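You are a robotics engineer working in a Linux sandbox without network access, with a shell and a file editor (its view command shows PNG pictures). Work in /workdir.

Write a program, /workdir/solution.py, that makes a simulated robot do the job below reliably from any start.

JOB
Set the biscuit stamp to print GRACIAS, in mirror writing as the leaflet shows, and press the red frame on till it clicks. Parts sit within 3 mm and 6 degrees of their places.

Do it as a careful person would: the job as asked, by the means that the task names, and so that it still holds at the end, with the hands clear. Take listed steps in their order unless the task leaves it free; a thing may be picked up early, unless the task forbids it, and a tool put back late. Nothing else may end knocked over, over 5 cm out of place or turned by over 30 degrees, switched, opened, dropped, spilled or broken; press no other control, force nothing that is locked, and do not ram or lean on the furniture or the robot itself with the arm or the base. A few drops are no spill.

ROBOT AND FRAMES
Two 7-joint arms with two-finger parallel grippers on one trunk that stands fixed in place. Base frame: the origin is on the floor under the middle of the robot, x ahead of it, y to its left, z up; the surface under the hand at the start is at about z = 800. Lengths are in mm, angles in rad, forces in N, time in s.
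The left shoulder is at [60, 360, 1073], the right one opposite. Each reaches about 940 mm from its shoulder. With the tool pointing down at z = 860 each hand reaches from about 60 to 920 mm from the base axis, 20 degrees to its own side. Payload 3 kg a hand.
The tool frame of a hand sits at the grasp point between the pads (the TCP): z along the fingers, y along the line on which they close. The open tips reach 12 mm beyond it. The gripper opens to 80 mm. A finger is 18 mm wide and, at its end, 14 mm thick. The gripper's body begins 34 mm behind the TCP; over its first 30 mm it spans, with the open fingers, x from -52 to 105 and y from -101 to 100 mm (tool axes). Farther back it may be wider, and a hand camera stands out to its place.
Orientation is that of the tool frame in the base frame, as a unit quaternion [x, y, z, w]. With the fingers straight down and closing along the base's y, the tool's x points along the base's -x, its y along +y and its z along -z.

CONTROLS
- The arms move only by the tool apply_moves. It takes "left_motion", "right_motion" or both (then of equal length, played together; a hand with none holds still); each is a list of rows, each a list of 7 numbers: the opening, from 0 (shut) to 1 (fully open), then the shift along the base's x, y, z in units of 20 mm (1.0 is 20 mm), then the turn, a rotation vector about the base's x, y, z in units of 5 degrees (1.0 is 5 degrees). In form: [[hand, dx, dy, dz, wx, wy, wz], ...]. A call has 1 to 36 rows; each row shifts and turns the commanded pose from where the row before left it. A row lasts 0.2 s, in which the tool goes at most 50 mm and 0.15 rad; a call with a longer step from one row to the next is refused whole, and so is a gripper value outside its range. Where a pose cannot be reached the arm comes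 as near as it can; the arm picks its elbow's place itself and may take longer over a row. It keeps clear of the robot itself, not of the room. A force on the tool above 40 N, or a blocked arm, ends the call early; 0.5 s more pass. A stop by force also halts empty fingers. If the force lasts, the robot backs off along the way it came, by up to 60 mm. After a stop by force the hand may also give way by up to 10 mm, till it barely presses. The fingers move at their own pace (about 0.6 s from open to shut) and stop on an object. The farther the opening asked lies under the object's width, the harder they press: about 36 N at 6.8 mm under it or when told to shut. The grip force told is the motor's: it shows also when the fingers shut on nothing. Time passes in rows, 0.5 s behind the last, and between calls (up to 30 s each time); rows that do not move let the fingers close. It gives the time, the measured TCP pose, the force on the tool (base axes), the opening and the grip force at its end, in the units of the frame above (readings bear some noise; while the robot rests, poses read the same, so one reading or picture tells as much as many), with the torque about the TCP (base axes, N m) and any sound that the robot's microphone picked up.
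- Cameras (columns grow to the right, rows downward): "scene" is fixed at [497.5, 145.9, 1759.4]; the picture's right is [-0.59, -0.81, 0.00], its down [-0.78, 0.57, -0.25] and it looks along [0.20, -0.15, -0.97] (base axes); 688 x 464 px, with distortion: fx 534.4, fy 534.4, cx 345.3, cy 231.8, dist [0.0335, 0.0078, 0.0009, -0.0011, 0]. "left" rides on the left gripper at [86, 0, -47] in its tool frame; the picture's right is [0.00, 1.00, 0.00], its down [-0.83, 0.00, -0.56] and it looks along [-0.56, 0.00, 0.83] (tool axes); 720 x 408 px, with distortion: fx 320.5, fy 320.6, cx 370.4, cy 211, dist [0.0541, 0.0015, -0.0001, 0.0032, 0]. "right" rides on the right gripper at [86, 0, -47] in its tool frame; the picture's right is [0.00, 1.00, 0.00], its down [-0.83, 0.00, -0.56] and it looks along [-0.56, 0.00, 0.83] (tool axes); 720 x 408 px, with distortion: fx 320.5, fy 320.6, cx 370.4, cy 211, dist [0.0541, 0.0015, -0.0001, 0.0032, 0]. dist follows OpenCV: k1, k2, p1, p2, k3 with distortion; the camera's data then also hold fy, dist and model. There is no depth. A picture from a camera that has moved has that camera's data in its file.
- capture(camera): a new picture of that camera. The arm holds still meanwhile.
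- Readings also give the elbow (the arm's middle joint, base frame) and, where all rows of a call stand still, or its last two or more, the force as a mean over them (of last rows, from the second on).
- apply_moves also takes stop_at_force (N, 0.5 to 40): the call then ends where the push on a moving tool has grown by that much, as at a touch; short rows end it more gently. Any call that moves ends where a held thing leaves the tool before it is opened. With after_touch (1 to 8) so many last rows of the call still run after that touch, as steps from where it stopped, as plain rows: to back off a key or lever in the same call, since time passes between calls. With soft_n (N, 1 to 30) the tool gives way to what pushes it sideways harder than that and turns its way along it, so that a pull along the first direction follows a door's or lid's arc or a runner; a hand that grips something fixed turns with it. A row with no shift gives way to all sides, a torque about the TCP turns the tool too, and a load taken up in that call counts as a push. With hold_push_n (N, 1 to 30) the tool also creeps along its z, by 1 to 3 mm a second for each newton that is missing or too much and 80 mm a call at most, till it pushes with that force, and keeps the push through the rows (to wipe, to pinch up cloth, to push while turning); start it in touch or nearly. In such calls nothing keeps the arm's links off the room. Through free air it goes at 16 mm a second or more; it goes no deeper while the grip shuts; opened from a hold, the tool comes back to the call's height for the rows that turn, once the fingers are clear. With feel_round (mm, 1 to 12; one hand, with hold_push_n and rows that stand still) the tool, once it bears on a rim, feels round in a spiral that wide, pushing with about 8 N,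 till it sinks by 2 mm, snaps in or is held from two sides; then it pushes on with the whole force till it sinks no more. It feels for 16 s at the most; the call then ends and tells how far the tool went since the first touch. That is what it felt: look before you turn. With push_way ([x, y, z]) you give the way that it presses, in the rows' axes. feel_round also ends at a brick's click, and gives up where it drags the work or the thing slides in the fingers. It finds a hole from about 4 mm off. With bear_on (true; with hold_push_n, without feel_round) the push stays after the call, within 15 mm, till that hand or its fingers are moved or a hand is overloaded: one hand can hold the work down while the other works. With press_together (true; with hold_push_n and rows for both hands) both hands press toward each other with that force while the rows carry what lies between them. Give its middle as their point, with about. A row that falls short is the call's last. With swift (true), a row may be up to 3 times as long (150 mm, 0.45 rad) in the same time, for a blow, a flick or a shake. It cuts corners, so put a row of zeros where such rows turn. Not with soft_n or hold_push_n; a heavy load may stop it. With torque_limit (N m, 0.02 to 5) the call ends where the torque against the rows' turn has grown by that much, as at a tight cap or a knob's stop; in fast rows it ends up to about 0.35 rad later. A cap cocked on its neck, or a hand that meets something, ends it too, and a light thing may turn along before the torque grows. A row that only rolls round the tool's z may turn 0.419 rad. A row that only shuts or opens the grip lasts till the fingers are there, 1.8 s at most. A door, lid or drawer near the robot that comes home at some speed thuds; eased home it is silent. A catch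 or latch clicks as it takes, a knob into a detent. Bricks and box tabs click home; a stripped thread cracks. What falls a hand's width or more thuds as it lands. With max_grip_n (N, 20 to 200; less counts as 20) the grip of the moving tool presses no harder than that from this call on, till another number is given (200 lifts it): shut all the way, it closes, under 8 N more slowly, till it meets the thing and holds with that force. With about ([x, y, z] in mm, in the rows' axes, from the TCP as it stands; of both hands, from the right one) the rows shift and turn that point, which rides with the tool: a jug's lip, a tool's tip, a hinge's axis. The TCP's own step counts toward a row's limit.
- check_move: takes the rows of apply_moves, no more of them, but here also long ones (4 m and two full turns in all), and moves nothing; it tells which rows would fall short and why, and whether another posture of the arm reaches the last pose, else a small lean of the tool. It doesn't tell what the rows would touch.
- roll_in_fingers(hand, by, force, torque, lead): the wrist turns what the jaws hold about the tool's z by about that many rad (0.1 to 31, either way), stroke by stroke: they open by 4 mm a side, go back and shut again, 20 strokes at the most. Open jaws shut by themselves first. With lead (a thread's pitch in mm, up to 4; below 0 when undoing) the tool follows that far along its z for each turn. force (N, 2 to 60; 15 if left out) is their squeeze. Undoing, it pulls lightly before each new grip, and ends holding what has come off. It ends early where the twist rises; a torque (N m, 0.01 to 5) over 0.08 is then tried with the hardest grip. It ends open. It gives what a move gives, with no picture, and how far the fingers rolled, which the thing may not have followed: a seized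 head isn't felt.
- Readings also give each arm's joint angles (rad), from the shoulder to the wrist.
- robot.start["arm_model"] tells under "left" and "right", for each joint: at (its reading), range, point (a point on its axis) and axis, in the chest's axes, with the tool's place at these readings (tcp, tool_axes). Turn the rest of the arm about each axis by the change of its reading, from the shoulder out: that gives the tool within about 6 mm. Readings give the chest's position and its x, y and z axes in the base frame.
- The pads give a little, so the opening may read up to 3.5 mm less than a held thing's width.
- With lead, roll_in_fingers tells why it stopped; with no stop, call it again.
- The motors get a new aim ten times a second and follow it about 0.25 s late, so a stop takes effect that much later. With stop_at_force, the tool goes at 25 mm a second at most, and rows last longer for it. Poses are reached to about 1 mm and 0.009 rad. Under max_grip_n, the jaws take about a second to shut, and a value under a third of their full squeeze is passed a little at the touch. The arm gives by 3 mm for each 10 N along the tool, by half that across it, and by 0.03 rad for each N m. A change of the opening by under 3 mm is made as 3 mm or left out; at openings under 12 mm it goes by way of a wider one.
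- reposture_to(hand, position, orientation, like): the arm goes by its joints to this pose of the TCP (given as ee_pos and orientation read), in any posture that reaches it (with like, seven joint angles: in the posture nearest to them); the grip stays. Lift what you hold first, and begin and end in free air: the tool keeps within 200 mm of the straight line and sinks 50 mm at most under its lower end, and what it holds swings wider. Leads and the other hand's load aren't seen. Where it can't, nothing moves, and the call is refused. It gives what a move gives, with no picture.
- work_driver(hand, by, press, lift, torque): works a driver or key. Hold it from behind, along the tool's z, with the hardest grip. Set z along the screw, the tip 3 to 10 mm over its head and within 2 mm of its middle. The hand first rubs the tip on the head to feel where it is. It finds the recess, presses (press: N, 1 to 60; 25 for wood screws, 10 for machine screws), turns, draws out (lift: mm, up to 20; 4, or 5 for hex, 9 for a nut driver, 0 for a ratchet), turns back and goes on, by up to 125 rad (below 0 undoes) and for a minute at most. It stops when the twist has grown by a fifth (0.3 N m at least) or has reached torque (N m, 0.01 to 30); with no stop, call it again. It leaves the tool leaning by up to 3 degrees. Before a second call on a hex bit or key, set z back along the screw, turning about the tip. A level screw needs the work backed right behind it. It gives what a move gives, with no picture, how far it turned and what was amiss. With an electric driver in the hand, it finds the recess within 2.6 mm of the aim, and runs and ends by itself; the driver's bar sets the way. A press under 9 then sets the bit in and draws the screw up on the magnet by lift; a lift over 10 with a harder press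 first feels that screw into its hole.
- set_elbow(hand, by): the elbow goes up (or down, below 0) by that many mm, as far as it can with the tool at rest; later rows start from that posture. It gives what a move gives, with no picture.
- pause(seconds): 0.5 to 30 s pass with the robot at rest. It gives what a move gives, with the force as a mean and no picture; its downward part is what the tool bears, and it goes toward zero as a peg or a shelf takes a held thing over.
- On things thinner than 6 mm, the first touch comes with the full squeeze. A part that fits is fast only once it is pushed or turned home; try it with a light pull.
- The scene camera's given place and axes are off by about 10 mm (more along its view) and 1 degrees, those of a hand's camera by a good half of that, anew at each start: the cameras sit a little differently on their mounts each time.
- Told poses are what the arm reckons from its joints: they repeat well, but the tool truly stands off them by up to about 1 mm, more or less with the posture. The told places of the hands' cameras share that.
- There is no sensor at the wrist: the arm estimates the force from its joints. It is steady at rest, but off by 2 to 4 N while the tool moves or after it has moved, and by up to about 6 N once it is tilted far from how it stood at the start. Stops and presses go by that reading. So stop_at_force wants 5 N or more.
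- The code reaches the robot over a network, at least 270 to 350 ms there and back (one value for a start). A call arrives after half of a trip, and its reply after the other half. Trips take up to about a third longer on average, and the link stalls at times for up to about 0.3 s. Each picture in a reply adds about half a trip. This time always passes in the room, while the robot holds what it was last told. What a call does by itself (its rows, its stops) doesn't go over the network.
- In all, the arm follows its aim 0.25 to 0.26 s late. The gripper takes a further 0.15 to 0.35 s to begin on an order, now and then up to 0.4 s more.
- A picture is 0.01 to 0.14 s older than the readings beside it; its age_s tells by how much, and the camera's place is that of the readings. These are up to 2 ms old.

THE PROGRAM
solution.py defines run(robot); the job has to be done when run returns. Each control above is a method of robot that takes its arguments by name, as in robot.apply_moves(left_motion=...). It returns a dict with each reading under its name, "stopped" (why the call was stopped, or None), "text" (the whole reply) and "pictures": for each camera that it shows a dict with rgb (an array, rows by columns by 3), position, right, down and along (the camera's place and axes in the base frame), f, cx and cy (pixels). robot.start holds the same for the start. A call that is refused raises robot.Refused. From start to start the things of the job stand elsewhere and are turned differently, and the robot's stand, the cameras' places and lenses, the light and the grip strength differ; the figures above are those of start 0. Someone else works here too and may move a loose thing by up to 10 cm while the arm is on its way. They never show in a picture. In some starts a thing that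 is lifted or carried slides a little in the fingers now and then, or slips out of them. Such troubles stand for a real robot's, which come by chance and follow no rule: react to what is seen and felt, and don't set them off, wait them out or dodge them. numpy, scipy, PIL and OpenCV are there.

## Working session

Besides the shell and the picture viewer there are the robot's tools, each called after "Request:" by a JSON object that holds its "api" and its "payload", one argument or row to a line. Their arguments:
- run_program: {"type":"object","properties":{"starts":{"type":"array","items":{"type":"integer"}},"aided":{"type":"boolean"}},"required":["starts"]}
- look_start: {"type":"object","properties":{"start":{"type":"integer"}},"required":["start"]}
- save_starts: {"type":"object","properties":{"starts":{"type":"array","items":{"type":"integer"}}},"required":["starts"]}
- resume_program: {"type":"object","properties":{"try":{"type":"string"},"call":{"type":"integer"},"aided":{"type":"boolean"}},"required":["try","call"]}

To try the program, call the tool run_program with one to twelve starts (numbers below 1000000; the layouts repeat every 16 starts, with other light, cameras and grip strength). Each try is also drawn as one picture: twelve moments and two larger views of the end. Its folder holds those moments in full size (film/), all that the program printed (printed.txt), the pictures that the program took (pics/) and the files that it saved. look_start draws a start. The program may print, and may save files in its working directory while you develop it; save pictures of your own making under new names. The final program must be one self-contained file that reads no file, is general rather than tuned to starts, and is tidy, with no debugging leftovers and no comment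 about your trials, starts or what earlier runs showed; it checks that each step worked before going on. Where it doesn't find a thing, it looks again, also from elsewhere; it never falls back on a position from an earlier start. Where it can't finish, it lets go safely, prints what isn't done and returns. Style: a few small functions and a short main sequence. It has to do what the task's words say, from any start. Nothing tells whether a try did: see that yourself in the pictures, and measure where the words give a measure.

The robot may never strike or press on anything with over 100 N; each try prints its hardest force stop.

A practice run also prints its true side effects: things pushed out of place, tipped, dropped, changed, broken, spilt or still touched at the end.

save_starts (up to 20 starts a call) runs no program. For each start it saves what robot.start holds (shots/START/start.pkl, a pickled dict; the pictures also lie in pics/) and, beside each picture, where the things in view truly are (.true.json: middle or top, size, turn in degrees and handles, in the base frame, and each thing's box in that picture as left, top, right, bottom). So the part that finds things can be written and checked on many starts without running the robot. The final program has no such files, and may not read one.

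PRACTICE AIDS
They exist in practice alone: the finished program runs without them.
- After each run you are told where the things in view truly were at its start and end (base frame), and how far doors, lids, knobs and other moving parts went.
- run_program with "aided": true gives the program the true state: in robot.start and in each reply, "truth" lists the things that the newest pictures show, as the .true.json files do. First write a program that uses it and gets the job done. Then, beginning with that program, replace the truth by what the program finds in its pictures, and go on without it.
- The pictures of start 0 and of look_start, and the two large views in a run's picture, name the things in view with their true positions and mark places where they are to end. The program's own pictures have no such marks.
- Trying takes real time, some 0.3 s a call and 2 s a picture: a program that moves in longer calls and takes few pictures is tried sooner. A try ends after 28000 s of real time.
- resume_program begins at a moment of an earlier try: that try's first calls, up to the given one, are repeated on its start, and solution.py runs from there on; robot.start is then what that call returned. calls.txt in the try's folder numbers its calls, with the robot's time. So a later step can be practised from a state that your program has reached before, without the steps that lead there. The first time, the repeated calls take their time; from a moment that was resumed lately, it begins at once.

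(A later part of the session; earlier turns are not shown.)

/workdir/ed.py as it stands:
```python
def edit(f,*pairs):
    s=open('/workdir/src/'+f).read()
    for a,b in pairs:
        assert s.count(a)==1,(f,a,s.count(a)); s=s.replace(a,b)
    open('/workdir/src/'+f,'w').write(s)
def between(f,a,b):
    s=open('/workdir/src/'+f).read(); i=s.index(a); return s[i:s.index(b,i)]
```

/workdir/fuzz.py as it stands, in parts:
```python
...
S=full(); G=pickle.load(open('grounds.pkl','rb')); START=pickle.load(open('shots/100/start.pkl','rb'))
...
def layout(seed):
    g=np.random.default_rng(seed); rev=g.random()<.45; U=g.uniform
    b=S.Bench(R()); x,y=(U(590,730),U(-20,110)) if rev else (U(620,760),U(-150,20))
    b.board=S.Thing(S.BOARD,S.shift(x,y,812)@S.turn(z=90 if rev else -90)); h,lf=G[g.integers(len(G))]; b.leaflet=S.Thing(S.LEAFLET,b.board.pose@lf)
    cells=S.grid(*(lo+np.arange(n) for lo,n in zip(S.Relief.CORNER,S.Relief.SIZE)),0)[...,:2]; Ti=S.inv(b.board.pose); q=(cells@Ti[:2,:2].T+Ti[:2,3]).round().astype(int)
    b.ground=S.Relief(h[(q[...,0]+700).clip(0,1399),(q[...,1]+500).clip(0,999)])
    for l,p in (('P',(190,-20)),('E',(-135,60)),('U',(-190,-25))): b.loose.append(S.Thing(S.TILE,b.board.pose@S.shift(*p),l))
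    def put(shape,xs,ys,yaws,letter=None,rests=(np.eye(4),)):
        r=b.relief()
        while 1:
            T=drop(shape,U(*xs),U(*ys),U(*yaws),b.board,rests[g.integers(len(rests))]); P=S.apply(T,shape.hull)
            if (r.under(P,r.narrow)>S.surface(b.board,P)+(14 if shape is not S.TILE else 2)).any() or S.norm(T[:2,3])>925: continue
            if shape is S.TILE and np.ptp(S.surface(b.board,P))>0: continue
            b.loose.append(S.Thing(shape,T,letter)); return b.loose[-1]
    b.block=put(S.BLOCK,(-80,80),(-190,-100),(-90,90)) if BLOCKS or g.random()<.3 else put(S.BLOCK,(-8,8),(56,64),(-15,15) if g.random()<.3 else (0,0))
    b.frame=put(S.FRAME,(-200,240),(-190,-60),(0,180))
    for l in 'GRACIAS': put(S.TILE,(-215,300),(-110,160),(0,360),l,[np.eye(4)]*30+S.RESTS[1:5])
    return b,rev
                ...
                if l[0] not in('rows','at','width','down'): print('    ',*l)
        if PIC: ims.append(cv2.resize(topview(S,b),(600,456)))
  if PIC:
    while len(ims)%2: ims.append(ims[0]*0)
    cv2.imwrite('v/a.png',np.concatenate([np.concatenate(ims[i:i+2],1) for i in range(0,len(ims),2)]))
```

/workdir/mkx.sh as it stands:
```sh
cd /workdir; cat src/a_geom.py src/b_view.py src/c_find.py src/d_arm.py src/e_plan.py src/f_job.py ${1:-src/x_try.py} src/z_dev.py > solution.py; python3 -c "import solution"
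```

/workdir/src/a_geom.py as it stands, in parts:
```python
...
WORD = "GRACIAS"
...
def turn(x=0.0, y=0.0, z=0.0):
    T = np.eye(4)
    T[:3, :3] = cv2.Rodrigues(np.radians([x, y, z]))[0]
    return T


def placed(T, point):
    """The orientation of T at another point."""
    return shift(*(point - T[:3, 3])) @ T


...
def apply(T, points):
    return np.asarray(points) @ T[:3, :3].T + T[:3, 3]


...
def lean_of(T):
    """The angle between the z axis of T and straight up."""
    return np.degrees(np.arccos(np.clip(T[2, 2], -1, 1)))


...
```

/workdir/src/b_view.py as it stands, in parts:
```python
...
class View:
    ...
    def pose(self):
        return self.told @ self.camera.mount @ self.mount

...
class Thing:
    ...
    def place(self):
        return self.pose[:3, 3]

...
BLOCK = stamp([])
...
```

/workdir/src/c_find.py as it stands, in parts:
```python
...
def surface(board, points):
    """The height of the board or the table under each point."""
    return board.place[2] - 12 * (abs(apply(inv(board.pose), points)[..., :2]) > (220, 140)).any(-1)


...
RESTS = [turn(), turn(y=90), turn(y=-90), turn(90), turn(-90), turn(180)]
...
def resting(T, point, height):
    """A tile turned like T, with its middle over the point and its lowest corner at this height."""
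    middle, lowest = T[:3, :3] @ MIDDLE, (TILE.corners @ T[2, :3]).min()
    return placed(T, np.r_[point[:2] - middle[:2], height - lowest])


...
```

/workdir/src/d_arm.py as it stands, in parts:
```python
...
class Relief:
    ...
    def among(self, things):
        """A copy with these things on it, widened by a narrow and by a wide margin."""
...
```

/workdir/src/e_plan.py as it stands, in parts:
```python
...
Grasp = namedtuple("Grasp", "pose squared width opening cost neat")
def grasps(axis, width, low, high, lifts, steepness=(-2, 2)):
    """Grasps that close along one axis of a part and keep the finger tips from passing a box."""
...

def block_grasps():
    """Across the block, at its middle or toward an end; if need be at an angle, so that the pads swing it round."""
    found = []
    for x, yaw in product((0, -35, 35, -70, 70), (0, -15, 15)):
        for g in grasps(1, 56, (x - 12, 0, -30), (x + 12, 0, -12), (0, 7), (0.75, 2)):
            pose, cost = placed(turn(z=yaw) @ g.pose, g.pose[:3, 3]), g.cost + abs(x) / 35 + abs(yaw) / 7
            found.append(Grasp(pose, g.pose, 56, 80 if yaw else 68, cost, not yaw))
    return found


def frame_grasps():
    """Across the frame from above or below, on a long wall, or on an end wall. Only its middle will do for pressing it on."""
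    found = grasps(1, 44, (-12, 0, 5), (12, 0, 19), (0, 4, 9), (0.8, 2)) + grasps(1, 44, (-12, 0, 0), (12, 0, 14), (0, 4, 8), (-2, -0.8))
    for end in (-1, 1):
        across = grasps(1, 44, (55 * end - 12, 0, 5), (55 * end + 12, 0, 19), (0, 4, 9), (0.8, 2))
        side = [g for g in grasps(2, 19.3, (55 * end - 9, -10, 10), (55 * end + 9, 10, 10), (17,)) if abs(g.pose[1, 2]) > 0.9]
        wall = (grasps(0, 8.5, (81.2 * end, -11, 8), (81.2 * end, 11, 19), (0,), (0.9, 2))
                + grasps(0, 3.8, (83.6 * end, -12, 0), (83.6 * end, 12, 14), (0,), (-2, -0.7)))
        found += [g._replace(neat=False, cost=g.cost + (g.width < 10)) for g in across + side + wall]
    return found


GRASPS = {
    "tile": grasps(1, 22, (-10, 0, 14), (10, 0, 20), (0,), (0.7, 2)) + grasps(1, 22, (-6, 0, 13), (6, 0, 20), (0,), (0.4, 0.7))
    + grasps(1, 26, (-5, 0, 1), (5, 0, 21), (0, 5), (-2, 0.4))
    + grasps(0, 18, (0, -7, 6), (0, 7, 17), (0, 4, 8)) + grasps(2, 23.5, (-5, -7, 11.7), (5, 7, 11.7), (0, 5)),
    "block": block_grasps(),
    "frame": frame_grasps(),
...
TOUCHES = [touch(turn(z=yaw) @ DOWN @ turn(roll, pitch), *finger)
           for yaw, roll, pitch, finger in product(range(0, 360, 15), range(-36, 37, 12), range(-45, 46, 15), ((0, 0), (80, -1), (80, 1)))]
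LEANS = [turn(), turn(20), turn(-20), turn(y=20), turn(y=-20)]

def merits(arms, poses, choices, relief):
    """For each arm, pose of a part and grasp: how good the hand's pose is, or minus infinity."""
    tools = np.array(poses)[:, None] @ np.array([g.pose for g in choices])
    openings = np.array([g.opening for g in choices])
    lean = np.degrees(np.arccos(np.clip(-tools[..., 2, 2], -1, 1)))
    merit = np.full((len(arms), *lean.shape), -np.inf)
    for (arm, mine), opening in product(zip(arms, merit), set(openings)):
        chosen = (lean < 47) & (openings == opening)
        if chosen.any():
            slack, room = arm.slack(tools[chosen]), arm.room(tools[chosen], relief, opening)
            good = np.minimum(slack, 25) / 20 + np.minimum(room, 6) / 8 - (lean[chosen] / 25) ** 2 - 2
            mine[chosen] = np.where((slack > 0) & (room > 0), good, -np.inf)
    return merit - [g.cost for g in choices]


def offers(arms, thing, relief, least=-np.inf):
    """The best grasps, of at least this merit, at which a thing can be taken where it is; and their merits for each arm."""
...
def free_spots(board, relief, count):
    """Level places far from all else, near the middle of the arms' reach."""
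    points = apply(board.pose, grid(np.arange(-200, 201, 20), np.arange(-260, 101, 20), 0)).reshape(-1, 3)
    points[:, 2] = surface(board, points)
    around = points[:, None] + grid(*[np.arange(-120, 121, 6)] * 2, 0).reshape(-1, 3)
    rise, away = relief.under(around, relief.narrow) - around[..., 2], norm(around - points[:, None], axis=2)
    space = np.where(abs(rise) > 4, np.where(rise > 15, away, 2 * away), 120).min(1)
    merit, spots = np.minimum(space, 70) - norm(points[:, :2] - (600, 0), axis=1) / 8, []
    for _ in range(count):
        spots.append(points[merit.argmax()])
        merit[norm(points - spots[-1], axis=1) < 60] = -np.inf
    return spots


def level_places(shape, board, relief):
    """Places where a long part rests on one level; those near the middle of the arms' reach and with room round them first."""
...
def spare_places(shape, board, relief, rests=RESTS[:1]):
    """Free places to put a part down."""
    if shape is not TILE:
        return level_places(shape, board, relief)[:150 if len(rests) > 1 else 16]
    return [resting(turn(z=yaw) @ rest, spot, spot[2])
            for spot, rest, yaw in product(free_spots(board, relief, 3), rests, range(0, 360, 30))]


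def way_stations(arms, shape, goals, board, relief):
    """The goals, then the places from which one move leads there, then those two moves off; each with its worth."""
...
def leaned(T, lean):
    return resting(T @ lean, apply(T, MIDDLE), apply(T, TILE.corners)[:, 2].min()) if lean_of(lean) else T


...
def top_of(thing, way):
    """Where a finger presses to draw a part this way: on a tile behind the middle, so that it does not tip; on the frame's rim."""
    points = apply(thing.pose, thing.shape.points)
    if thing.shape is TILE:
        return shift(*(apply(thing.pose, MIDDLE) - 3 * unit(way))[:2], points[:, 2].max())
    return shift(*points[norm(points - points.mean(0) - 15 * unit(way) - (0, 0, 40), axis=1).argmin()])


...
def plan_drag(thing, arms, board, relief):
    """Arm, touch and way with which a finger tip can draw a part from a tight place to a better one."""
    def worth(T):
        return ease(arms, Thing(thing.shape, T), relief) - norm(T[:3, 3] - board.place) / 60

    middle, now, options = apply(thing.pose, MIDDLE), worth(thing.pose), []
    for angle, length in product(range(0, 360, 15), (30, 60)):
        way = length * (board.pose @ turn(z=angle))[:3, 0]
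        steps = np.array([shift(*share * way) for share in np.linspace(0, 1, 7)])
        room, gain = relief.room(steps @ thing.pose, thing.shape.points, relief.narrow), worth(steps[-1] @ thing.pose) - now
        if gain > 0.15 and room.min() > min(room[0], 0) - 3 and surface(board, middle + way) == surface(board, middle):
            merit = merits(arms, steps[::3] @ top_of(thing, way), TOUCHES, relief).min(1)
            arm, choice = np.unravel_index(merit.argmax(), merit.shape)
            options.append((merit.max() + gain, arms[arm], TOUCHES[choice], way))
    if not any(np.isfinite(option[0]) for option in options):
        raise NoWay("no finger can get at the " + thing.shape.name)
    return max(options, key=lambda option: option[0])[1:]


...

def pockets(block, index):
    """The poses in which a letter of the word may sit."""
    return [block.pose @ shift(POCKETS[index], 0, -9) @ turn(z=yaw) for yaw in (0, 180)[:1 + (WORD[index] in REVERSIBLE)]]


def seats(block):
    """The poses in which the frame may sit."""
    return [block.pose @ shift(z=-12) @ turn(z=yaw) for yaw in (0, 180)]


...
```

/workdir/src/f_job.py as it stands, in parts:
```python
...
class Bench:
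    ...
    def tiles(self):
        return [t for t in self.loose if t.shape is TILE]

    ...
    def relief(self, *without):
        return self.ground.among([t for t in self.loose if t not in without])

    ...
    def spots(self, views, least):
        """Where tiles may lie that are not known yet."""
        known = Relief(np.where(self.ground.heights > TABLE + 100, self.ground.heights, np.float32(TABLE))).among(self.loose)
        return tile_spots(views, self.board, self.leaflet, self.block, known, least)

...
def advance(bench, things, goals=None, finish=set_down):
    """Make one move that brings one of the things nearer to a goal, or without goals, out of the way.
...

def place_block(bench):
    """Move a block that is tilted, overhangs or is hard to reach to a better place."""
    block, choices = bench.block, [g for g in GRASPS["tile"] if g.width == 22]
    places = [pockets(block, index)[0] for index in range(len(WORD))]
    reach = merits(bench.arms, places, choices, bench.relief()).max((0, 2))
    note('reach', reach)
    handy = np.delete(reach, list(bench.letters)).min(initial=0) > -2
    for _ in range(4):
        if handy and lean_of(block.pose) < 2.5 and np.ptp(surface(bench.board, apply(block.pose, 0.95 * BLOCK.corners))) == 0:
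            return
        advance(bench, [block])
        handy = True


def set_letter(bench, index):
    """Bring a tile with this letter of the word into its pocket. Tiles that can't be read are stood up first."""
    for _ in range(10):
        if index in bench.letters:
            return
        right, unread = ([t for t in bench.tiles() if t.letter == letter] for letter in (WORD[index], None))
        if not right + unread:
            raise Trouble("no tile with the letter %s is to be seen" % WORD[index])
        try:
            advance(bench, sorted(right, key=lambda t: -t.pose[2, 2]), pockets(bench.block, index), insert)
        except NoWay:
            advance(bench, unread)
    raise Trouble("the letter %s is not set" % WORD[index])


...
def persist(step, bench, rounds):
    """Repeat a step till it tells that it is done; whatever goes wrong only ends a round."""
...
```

```bash
cd /workdir; export OMP_NUM_THREADS=1 OPENBLAS_NUM_THREADS=1; python3 - <<'E'
from ed import *
edit('e_plan.py',
("product(range(0, 360, 15), range(-36, 37, 12), range(-45, 46, 15), ((0, 0), (80, -1), (80, 1)))","product(range(0, 360, 15), *[range(-48, 49, 8)] * 2, ((0, 0), (80, -1), (80, 1)))"),
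("def merits(arms, poses, choices, relief):","def merits(arms, poses, choices, relief, most_lean=47):"),
("chosen = (lean < 47) &","chosen = (lean < most_lean) &"),
('''    for angle, length in product(range(0, 360, 15), (30, 60)):
''','''    at_start = merits(arms, [top_of(thing, np.array([0, 0, 1]))], TOUCHES, relief, 56).max((0, 1))
    touches = [TOUCHES[i] for i in np.argsort(-at_start)[:500]]
    for angle, length in product(range(0, 360, 15), (15, 30, 60)):
'''),
("top_of(thing, way), TOUCHES, relief).min(1)","top_of(thing, way), touches, relief, 56).min(1)"),
("arms[arm], TOUCHES[choice], way))","arms[arm], touches[choice], way))"))
E
python3 fuzz.py -b 37 & python3 fuzz.py 5; wait;  timeout 540 python3 fuzz.py 100-199 > o0.txt 2>&1 & timeout 540 python3 fuzz.py -b 200-299 > o1.txt 2>&1; wait; wc -l o0.txt o1.txt; cat o0.txt o1.txt | grep -E "\[|Err" | cut -c1-200
```

```text
37 ok       712,-138 blk 561,-109,-3  b G R~ R A d:C C~ C I!~ I A~/ A S~/ S f 9s
5 ok       733,-62 blk 578,-44,-171  b d:G d:G d:G G!~ G R A!~ A d:C d:C d:C r:I I!~/ C~ C~/ C I~/ I A d:S S~ S~/ S f 24s
   96 o0.txt
   86 o1.txt
  182 total
116 FAIL rev 712,104 blk 652,101,90  d:G d:G d:G [no hand can get at a part] [no hand can get at a part] 16s
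147 FAIL     729,-42 blk 791,-36,-92  b G R A [no hand can get at a part] [no hand can get at a part] 5s
188 FAIL rev 690,88 blk 632,92,90  d:G [no hand can get at a part] [no hand can get at a part] 11s
222 FAIL rev 688,73 blk 869,137,99  G R d:A d:A d:A d:A [no hand can get at a part] [no hand can get at a part] 22s
238 FAIL rev 709,103 blk 840,159,116  b G R A C I A~ A S [no hand can get at a part] [no hand can get at a part] 8s
242 FAIL rev 712,34 blk 876,67,66  d:G d:G [no hand can get at a part] [no hand can get at a part] 10s
243 FAIL     742,-9 blk 580,24,-107  b G R A C I A d:S d:S d:S d:S [no hand can get at a part] [no hand can get at a part] 17s
244 FAIL rev 652,24 blk 838,-16,77  d:G G d:R d:R [no hand can get at a part] [no hand can get at a part] 11s
247 FAIL     723,-48 blk 559,-37,-87  b G R!~ R A C~ C I~ I A d:S [no hand can get at a part] [no hand can get at a part] 13s
269 FAIL rev 652,11 blk 765,-49,38  b G~ G~/ G R A!~ A C I A d:S d:S [no hand can get at a part] [no hand can get at a part] 16s
279 FAIL rev 709,-6 blk 874,-57,77  d:G d:G [no hand can get at a part] [no hand can get at a part] 9s
```

```bash
cd /workdir; export OMP_NUM_THREADS=1 OPENBLAS_NUM_THREADS=1; sed -i 's/ims.append(cv2.resize(topview(S,b),(600,456)))/ims.append(cv2.putText(cv2.resize(topview(S,b)[:600,100:820],(420,350),interpolation=cv2.INTER_AREA),str(seed),(5,20),0,.7,(255,255,255),2))/; s/len(ims)%2/len(ims)%3/; s/ims\[i:i+2\],1) for i in range(0,len(ims),2)/ims[i:i+3],1) for i in range(0,len(ims),3)/; s/^V=.-v. in sys.argv; BLOCKS=.-b. in sys.argv;/V="-v" in sys.argv;/; s/if BLOCKS or g.random/if seed\/\/100%2==0 and seed>19 or g.random/' fuzz.py; sed -i "s#cv2.imwrite('v/a.png',np.conc#cv2.imwrite('v/%s.png'%('b' if '-2' in sys.argv else 'a'),np.conc#" fuzz.py; rm -f v/a.png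; python3 fuzz.py -p 116 147 188 222 238 242 >/dev/null & python3 fuzz.py -p -2 243 244 247 269 279 > /dev/null; wait;  python3 -c "
import cv2,numpy as np; cv2.imwrite('v/a.png',np.concatenate([cv2.imread('v/a.png'),cv2.imread('v/b.png')]))"
```

```text
(no output)
```

View /workdir/v/a.png

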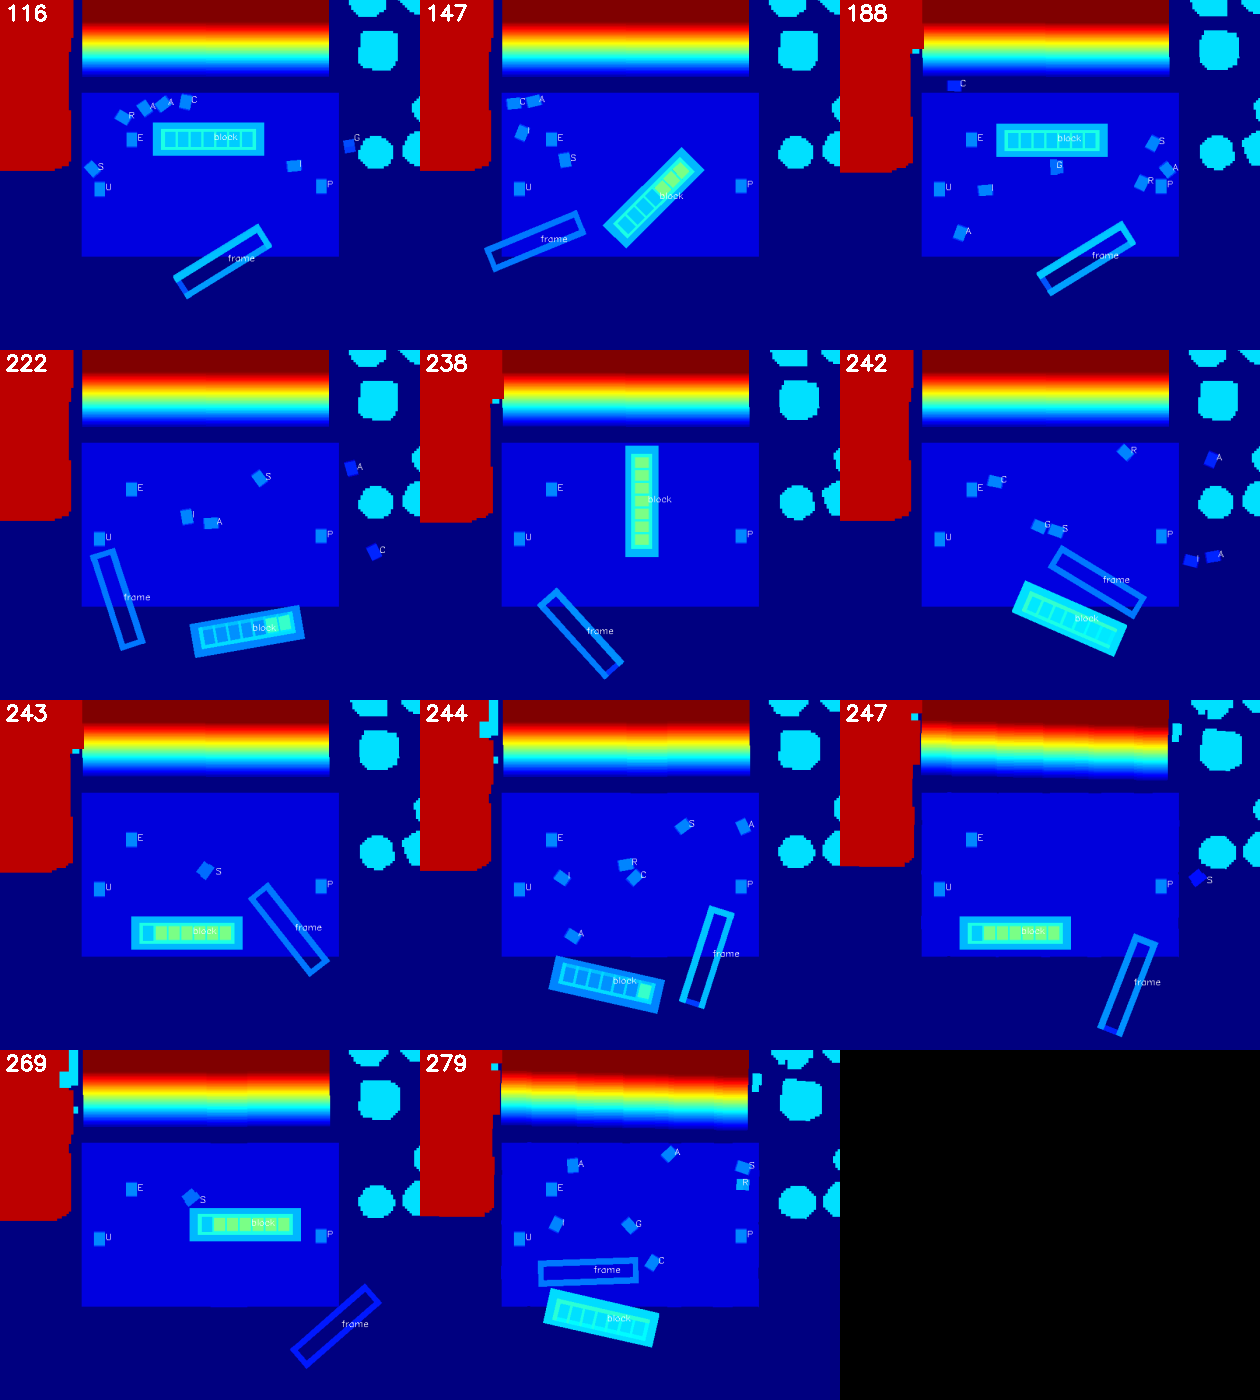

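```bash
cd /workdir; export OMP_NUM_THREADS=1 OPENBLAS_NUM_THREADS=1; cat > t56.py <<'E'
import sys
from fuzz import *
import fuzz
for a in sys.argv[1:]:
    seed,l=a.split(':'); fuzz.LOG=[]
    b,rev=layout(int(seed)); S.persist(S.assemble,b,1); t=[t for t in b.tiles() if t.letter==l][0]; r=b.relief(t); idx=[i for i in range(7) if i not in b.letters][0]
    print(a,t.place.round(),'up',t.pose[2,:3].round(1),'spots',np.round(S.free_spots(b.board,r,3)).tolist())
    try: c,m=S.offers(b.arms,t,r)
    except S.NoWay as e: print(e); continue
    print(' offers',len(c),m.max(1),set((g.width,g.neat) for g in c))
    for k,(P,w) in enumerate(S.way_stations(b.arms,S.TILE,S.pockets(b.block,idx),b.board,r)):
        print('  ',k,len(P),S.Counter((tuple(int(x) for x in T[2,:3].round())) for T in P), S.merits(b.arms,P,S.GRASPS['tile'],r).max().round(1))
E
python3 t56.py 243:S 269:S 188:G 247:S 116:G
```

```text
243:S [744. -10. 821.] up [1. 0. 0.] spots [[543.0, -10.0, 800.0], [543.0, 50.0, 800.0], [543.0, -70.0, 800.0]]
 offers 13 [-1.32 -0.57] {(26, True), (23.5, True)}
   0 2 Counter({(0, 0, 1): 2}) -0.3
   1 130 Counter({(0, 0, 1): 130}) -0.2
   2 180 Counter({(0, 0, 1): 180}) -0.2
   3 180 Counter({(0, 0, 1): 180}) -0.2
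269:S [614. -16. 821.] up [1. 0. 0.] spots [[553.0, -9.0, 812.0], [553.0, 51.0, 812.0], [553.0, 131.0, 812.0]]
 offers 13 [-1.01 -1.63] {(22, True), (26, True)}
   0 2 Counter({(0, 0, 1): 2}) -0.3
   1 180 Counter({(0, 0, 1): 180}) -0.1
   2 180 Counter({(0, 0, 1): 180}) -0.1
   3 180 Counter({(0, 0, 1): 180}) -0.1
188:G [678.  89. 821.] up [-1.  0.  0.] spots [[731.0, 69.0, 812.0], [731.0, 129.0, 812.0], [791.0, 29.0, 812.0]]
 offers 16 [-0.57 -0.66] {(23.5, True)}
   0 1 Counter({(0, 0, 1): 1}) -0.5
   1 165 Counter({(0, 0, 1): 165}) 0.0
   2 220 Counter({(0, 0, 1): 180, (0, 1, 0): 20, (0, -1, 0): 20}) 0.0
   3 540 Counter({(0, 0, 1): 180, (0, 1, 0): 180, (0, -1, 0): 180}) 0.0
247:S [ 711. -307.  809.] up [-1.  0.  0.] spots [[524.0, -8.0, 800.0], [524.0, 52.0, 800.0], [524.0, -68.0, 800.0]]
 offers 12 [-inf -0.9] {(23.5, True)}
   0 2 Counter({(0, 0, 1): 2}) -0.3
   1 130 Counter({(0, 0, 1): 130}) -0.2
   2 180 Counter({(0, 0, 1): 180}) -0.2
   3 180 Counter({(0, 0, 1): 180}) -0.2
116:G [653. 341. 813.] up [0. 1. 0.] spots [[753.0, 4.0, 812.0], [753.0, 64.0, 812.0], [753.0, 124.0, 812.0]]
 offers 8 [-0.89  -inf] {(23.5, True)}
   0 1 Counter({(0, 0, 1): 1}) -0.6
   1 180 Counter({(0, 0, 1): 180}) 0.0
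   2 180 Counter({(0, 0, 1): 180}) 0.0
   3 180 Counter({(0, 0, 1): 180}) 0.0
```

```bash
cd /workdir; export OMP_NUM_THREADS=1 OPENBLAS_NUM_THREADS=1; cat > t57.py <<'E'
import sys
from fuzz import *
import fuzz
for seed in (243,269):
    fuzz.LOG=[]; b,rev=layout(seed); b.loose=[]; r=b.relief(); ch=[g for g in S.GRASPS['tile'] if g.neat and g.cost<.5]
    print('rev',rev,b.board.place)
    for rest in (1,3):
      for x in range(460,801,60):
        row=''
        for y in range(-240,241,60):
            p=np.array([x,y,812.]); p[2]=S.surface(b.board,p)
            ly=[S.resting(S.turn(z=yaw)@S.RESTS[rest],p,p[2]) for yaw in range(0,360,30)]; st=[S.leaned(S.resting(S.turn(z=yaw),p,p[2]),l) for yaw in range(0,360,30) for l in S.LEANS]
            row+='%6.1f'%(S.merits(b.arms,ly,ch,r).max(1)+S.merits(b.arms,st,ch,r).max(1)).max()
        print(rest,x,row)
E
python3 t57.py
```

```text
rev False [742.98  -9.75 812.  ]
1 460   -4.6  -4.6  -4.6  -4.6  -4.6  -4.6  -4.6  -4.6  -4.6
1 520   -4.6  -4.7  -5.5  -5.6  -5.7  -5.6  -5.5  -4.7  -4.6
1 580   -4.7  -5.5  -5.8  -inf  -inf  -inf  -5.8  -5.5  -4.6
1 640   -4.8  -4.5  -4.5  -4.5  -4.5  -4.5  -4.5  -4.5  -6.7
1 700   -inf  -4.5  -4.5  -4.5  -4.5  -4.5  -4.9  -5.6  -inf
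1 760   -inf  -5.5  -4.6  -4.6  -4.6  -4.7  -5.4  -5.6  -inf
3 460   -4.7  -4.7  -4.7  -4.7  -4.7  -4.7  -4.7  -4.7  -4.7
3 520   -4.7  -4.8  -5.6  -5.7  -5.8  -5.7  -5.6  -4.8  -4.7
3 580   -4.8  -5.6  -5.9  -inf  -inf  -inf  -5.9  -5.6  -4.7
3 640   -5.1  -4.2  -4.6  -4.6  -4.6  -4.6  -4.6  -4.2  -6.5
3 700   -inf  -4.4  -4.5  -4.6  -4.6  -4.6  -5.0  -5.3  -inf
3 760   -inf  -5.2  -4.2  -4.7  -4.7  -4.7  -5.4  -5.9  -inf
rev True [652.6   11.37 812.  ]
1 460   -inf  -inf  -inf  -inf  -inf  -inf  -inf  -inf  -inf
1 520   -inf  -inf  -4.6  -4.6  -4.6  -4.6  -4.6  -4.6  -inf
1 580   -inf  -4.6  -4.6  -4.6  -4.6  -4.6  -4.6  -4.6  -inf
1 640   -inf  -5.7  -4.6  -4.6  -4.6  -4.6  -4.6  -4.6  -inf
1 700   -6.2  -4.6  -4.6  -4.6  -4.6  -4.6  -4.6  -4.6  -inf
1 760   -4.6  -4.6  -4.6  -4.7  -4.7  -4.7  -4.6  -4.6  -4.6
3 460   -inf  -inf  -inf  -inf  -inf  -inf  -inf  -inf  -inf
3 520   -inf  -inf  -4.8  -4.8  -4.8  -4.8  -4.8  -4.8  -inf
3 580   -inf  -5.0  -4.8  -4.8  -4.8  -4.8  -4.8  -4.8  -inf
3 640   -inf  -5.8  -4.8  -4.8  -4.8  -4.8  -4.8  -4.2  -inf
3 700   -5.5  -4.8  -4.6  -4.8  -4.8  -4.8  -4.8  -4.2  -inf
3 760   -4.7  -4.2  -4.3  -4.8  -4.8  -4.8  -4.5  -4.2  -4.7
```

```bash
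cd /workdir; export OMP_NUM_THREADS=1 OPENBLAS_NUM_THREADS=1; python3 - <<'E'
from ed import *
edit('e_plan.py',
("np.minimum(space, 70) - norm(points[:, :2] - (600, 0), axis=1) / 8","np.minimum(space, 90) - norm(points[:, :2] - (620, 0), axis=1) / 8"),
("merit[norm(points - spots[-1], axis=1) < 60] = -np.inf","merit[norm(points - spots[-1], axis=1) < 90] = -np.inf"),
("product(free_spots(board, relief, 3), rests,","product(free_spots(board, relief, 6), rests,"))
E
python3 fuzz.py 243 269 188 247 116 147 & python3 fuzz.py 222 238 242 244 279; wait
```

```text
243 ok       742,-9 blk 580,24,-107  b G R A C I A d:S S~ S~/ S f 7s
269 ok   rev 652,11 blk 765,-49,38  b G~ G~/ G R A!~ A C I A S~ S~/ S f 7s
188 ok   rev 690,88 blk 632,92,90  G~/ G~/ G R A~ A d:C C!~ C I A S f 6s
222 FAIL rev 688,73 blk 869,137,99  G R d:A d:A d:A d:A [no hand can get at a part] [no hand can get at a part] 25s
247 ok       723,-48 blk 559,-37,-87  b G R!~ R A C~ C I~ I A S!~ S~/ S f 9s
238 FAIL rev 709,103 blk 840,159,116  b G R A C I A~ A S [no hand can get at a part] [no hand can get at a part] 8s
116 ok   rev 712,104 blk 652,101,90  G~ G~/ G R!~ R A!~ A C!~ C I A S!~ S f!~ f 9s
242 FAIL rev 712,34 blk 876,67,66  d:G d:G [no hand can get at a part] [no hand can get at a part] 12s
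147 FAIL     729,-42 blk 791,-36,-92  b G R A [no hand can get at a part] [no hand can get at a part] 6s
244 FAIL rev 652,24 blk 838,-16,77  d:G G d:R d:R [no hand can get at a part] [no hand can get at a part] 15s
279 FAIL rev 709,-6 blk 874,-57,77  d:G d:G [no hand can get at a part] [no hand can get at a part] 13s
```

```bash
cd /workdir; export OMP_NUM_THREADS=1 OPENBLAS_NUM_THREADS=1; python3 - <<'E'
from ed import *
edit('e_plan.py',
(between('e_plan.py','def block_grasps','def frame_grasps'),'''def block_grasps():
    """Across the wood, at its middle or toward an end; else across the tray, at an angle, so that the pads swing the block round."""
    found = []
    for x in (0, -35, 35, -70, 70):
        found += [g._replace(cost=g.cost + abs(x) / 35) for g in grasps(1, 56, (x - 12, 0, -30), (x + 12, 0, -12), (0, 7), (0.75, 2))]
        for g, yaw in product(grasps(1, 35, (0.9 * x - 10, 0, -10), (0.9 * x + 10, 0, 0), (0,), (0.75, 2)), range(-30, 31, 15)):
            found.append(Grasp(placed(turn(z=yaw) @ g.pose, g.pose[:3, 3]), g.pose, 35, 50 + abs(yaw) // 2, 3 + abs(yaw) / 15, False))
    return found


'''),
('''def pockets(block, index):''','''def handy(arms, pose, relief):
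    """Whether the hands can set the letters and the frame with ease on a block at this pose."""
    block, relief = Thing(BLOCK, pose), relief.among([])
    letters = merits(arms, [pockets(block, i)[0] for i in range(len(WORD))], [g for g in GRASPS["tile"] if g.width == 22], relief)
    return min(letters.max((0, 2)).min(), merits(arms, seats(block), [g for g in GRASPS["frame"] if g.neat], relief).max()) > -2


def pockets(block, index):'''))
edit('e_plan.py',("block, relief = Thing(BLOCK, pose), relief.among([])","block = Thing(BLOCK, pose)"))
edit('f_job.py',(between('f_job.py','def place_block','def set_letter'),'''def place_block(bench):
    """Move a block that is tilted, overhangs or is hard to reach to a better place."""
    block, bare = bench.block, bench.ground.among([])
    for _ in range(4):
        level = lean_of(block.pose) < 2.5 and np.ptp(surface(bench.board, apply(block.pose, 0.95 * BLOCK.corners))) == 0
        if level and handy(bench.arms, block.pose, bare):
            return
        places = [T for T in level_places(BLOCK, bench.board, bench.relief(block))[:40] if handy(bench.arms, T, bare)]
        if level and not places:
            return
        advance(bench, [block], places[:16])


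'''))
E
python3 fuzz.py 222 238 242 & python3 fuzz.py 244 279 20 11; wait
```

```text
222 ok   rev 688,73 blk 869,137,99  b! G R A C I A~ A S f 4s
244 ok   rev 652,24 blk 838,-16,77  b! G R~ R A C!~ C I A S f 6s
279 ok   rev 709,-6 blk 874,-57,77  b! G R~ R~/ R A C!~ C I A S f 7s
238 FAIL rev 709,103 blk 840,159,116  b G R A C I A~ A S [no hand can get at a part] [no hand can get at a part] 10s
20 ok   rev 654,-4 blk 840,-18,17  b G R A C I A~/ A S~ S~/ S f 7s
242 FAIL rev 712,34 blk 876,67,66  d:G d:G [no hand can get at a part] [no hand can get at a part] 14s
11 ok   rev 659,58 blk 845,127,23  b G R~ R A C~ C~/ C I A~ A~/ A S f 9s
```

```bash
cd /workdir && ls && wc -l src/*.py && cat mk.sh
```

```text
brief.py
dbg.py
devlib.py
e1.py
ed.py
fake.py
fuzz.py
grounds.pkl
letters.pkl
lf_cases.pkl
m1.pkl
m1.py
m2.py
meas.py
mk.sh
mkx.sh
o0.txt
o1.txt
off.py
pics
replay.py
resume.txt
runs
shots
solution.py
src
src_v1
src_v2
src_v3
src_v4
start0
t1.py
t10.py
t11.py
t12.py
t13.py
t14.py
t15.py
t16.py
t17.py
t18.py
t19.py
t2.py
t20.py
t21.py
t22.py
t23.py
t24.py
t25.py
t26.py
t27.py
t28.py
t29.py
t3.py
t30.py
t31.py
t32.py
t33.py
t34.py
t35.py
t36.py
t37.py
t38.py
t39.py
t4.py
t40.py
t41.py
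t42.py
t43.py
t44.py
t45.py
t46.py
t47.py
t48.py
t49.py
t5.py
t50.py
t51.py
t52.py
t53.py
t54.py
t55.py
t56.py
t57.py
t6.py
t7.py
t8.py
t9.py
things
things.pkl
tools.py
v
   96 src/a_geom.py
  265 src/b_view.py
  310 src/c_find.py
   17 src/c_find0.py
   75 src/core0.py
  298 src/d_arm.py
  237 src/e_plan.py
  492 src/f_job.py
   21 src/x_elbow.py
   14 src/x_inject.py
   24 src/x_state.py
   54 src/x_survey.py
    7 src/x_survey2.py
    9 src/x_try.py
   61 src/z_dev.py
 1980 total
cd /workdir; cat src/a_geom.py src/b_view.py src/c_find.py src/d_arm.py src/e_plan.py src/f_job.py src/z_dev.py > solution.py; python3 -m pyflakes solution.py 2>/dev/null; python3 -c "import solution"
```

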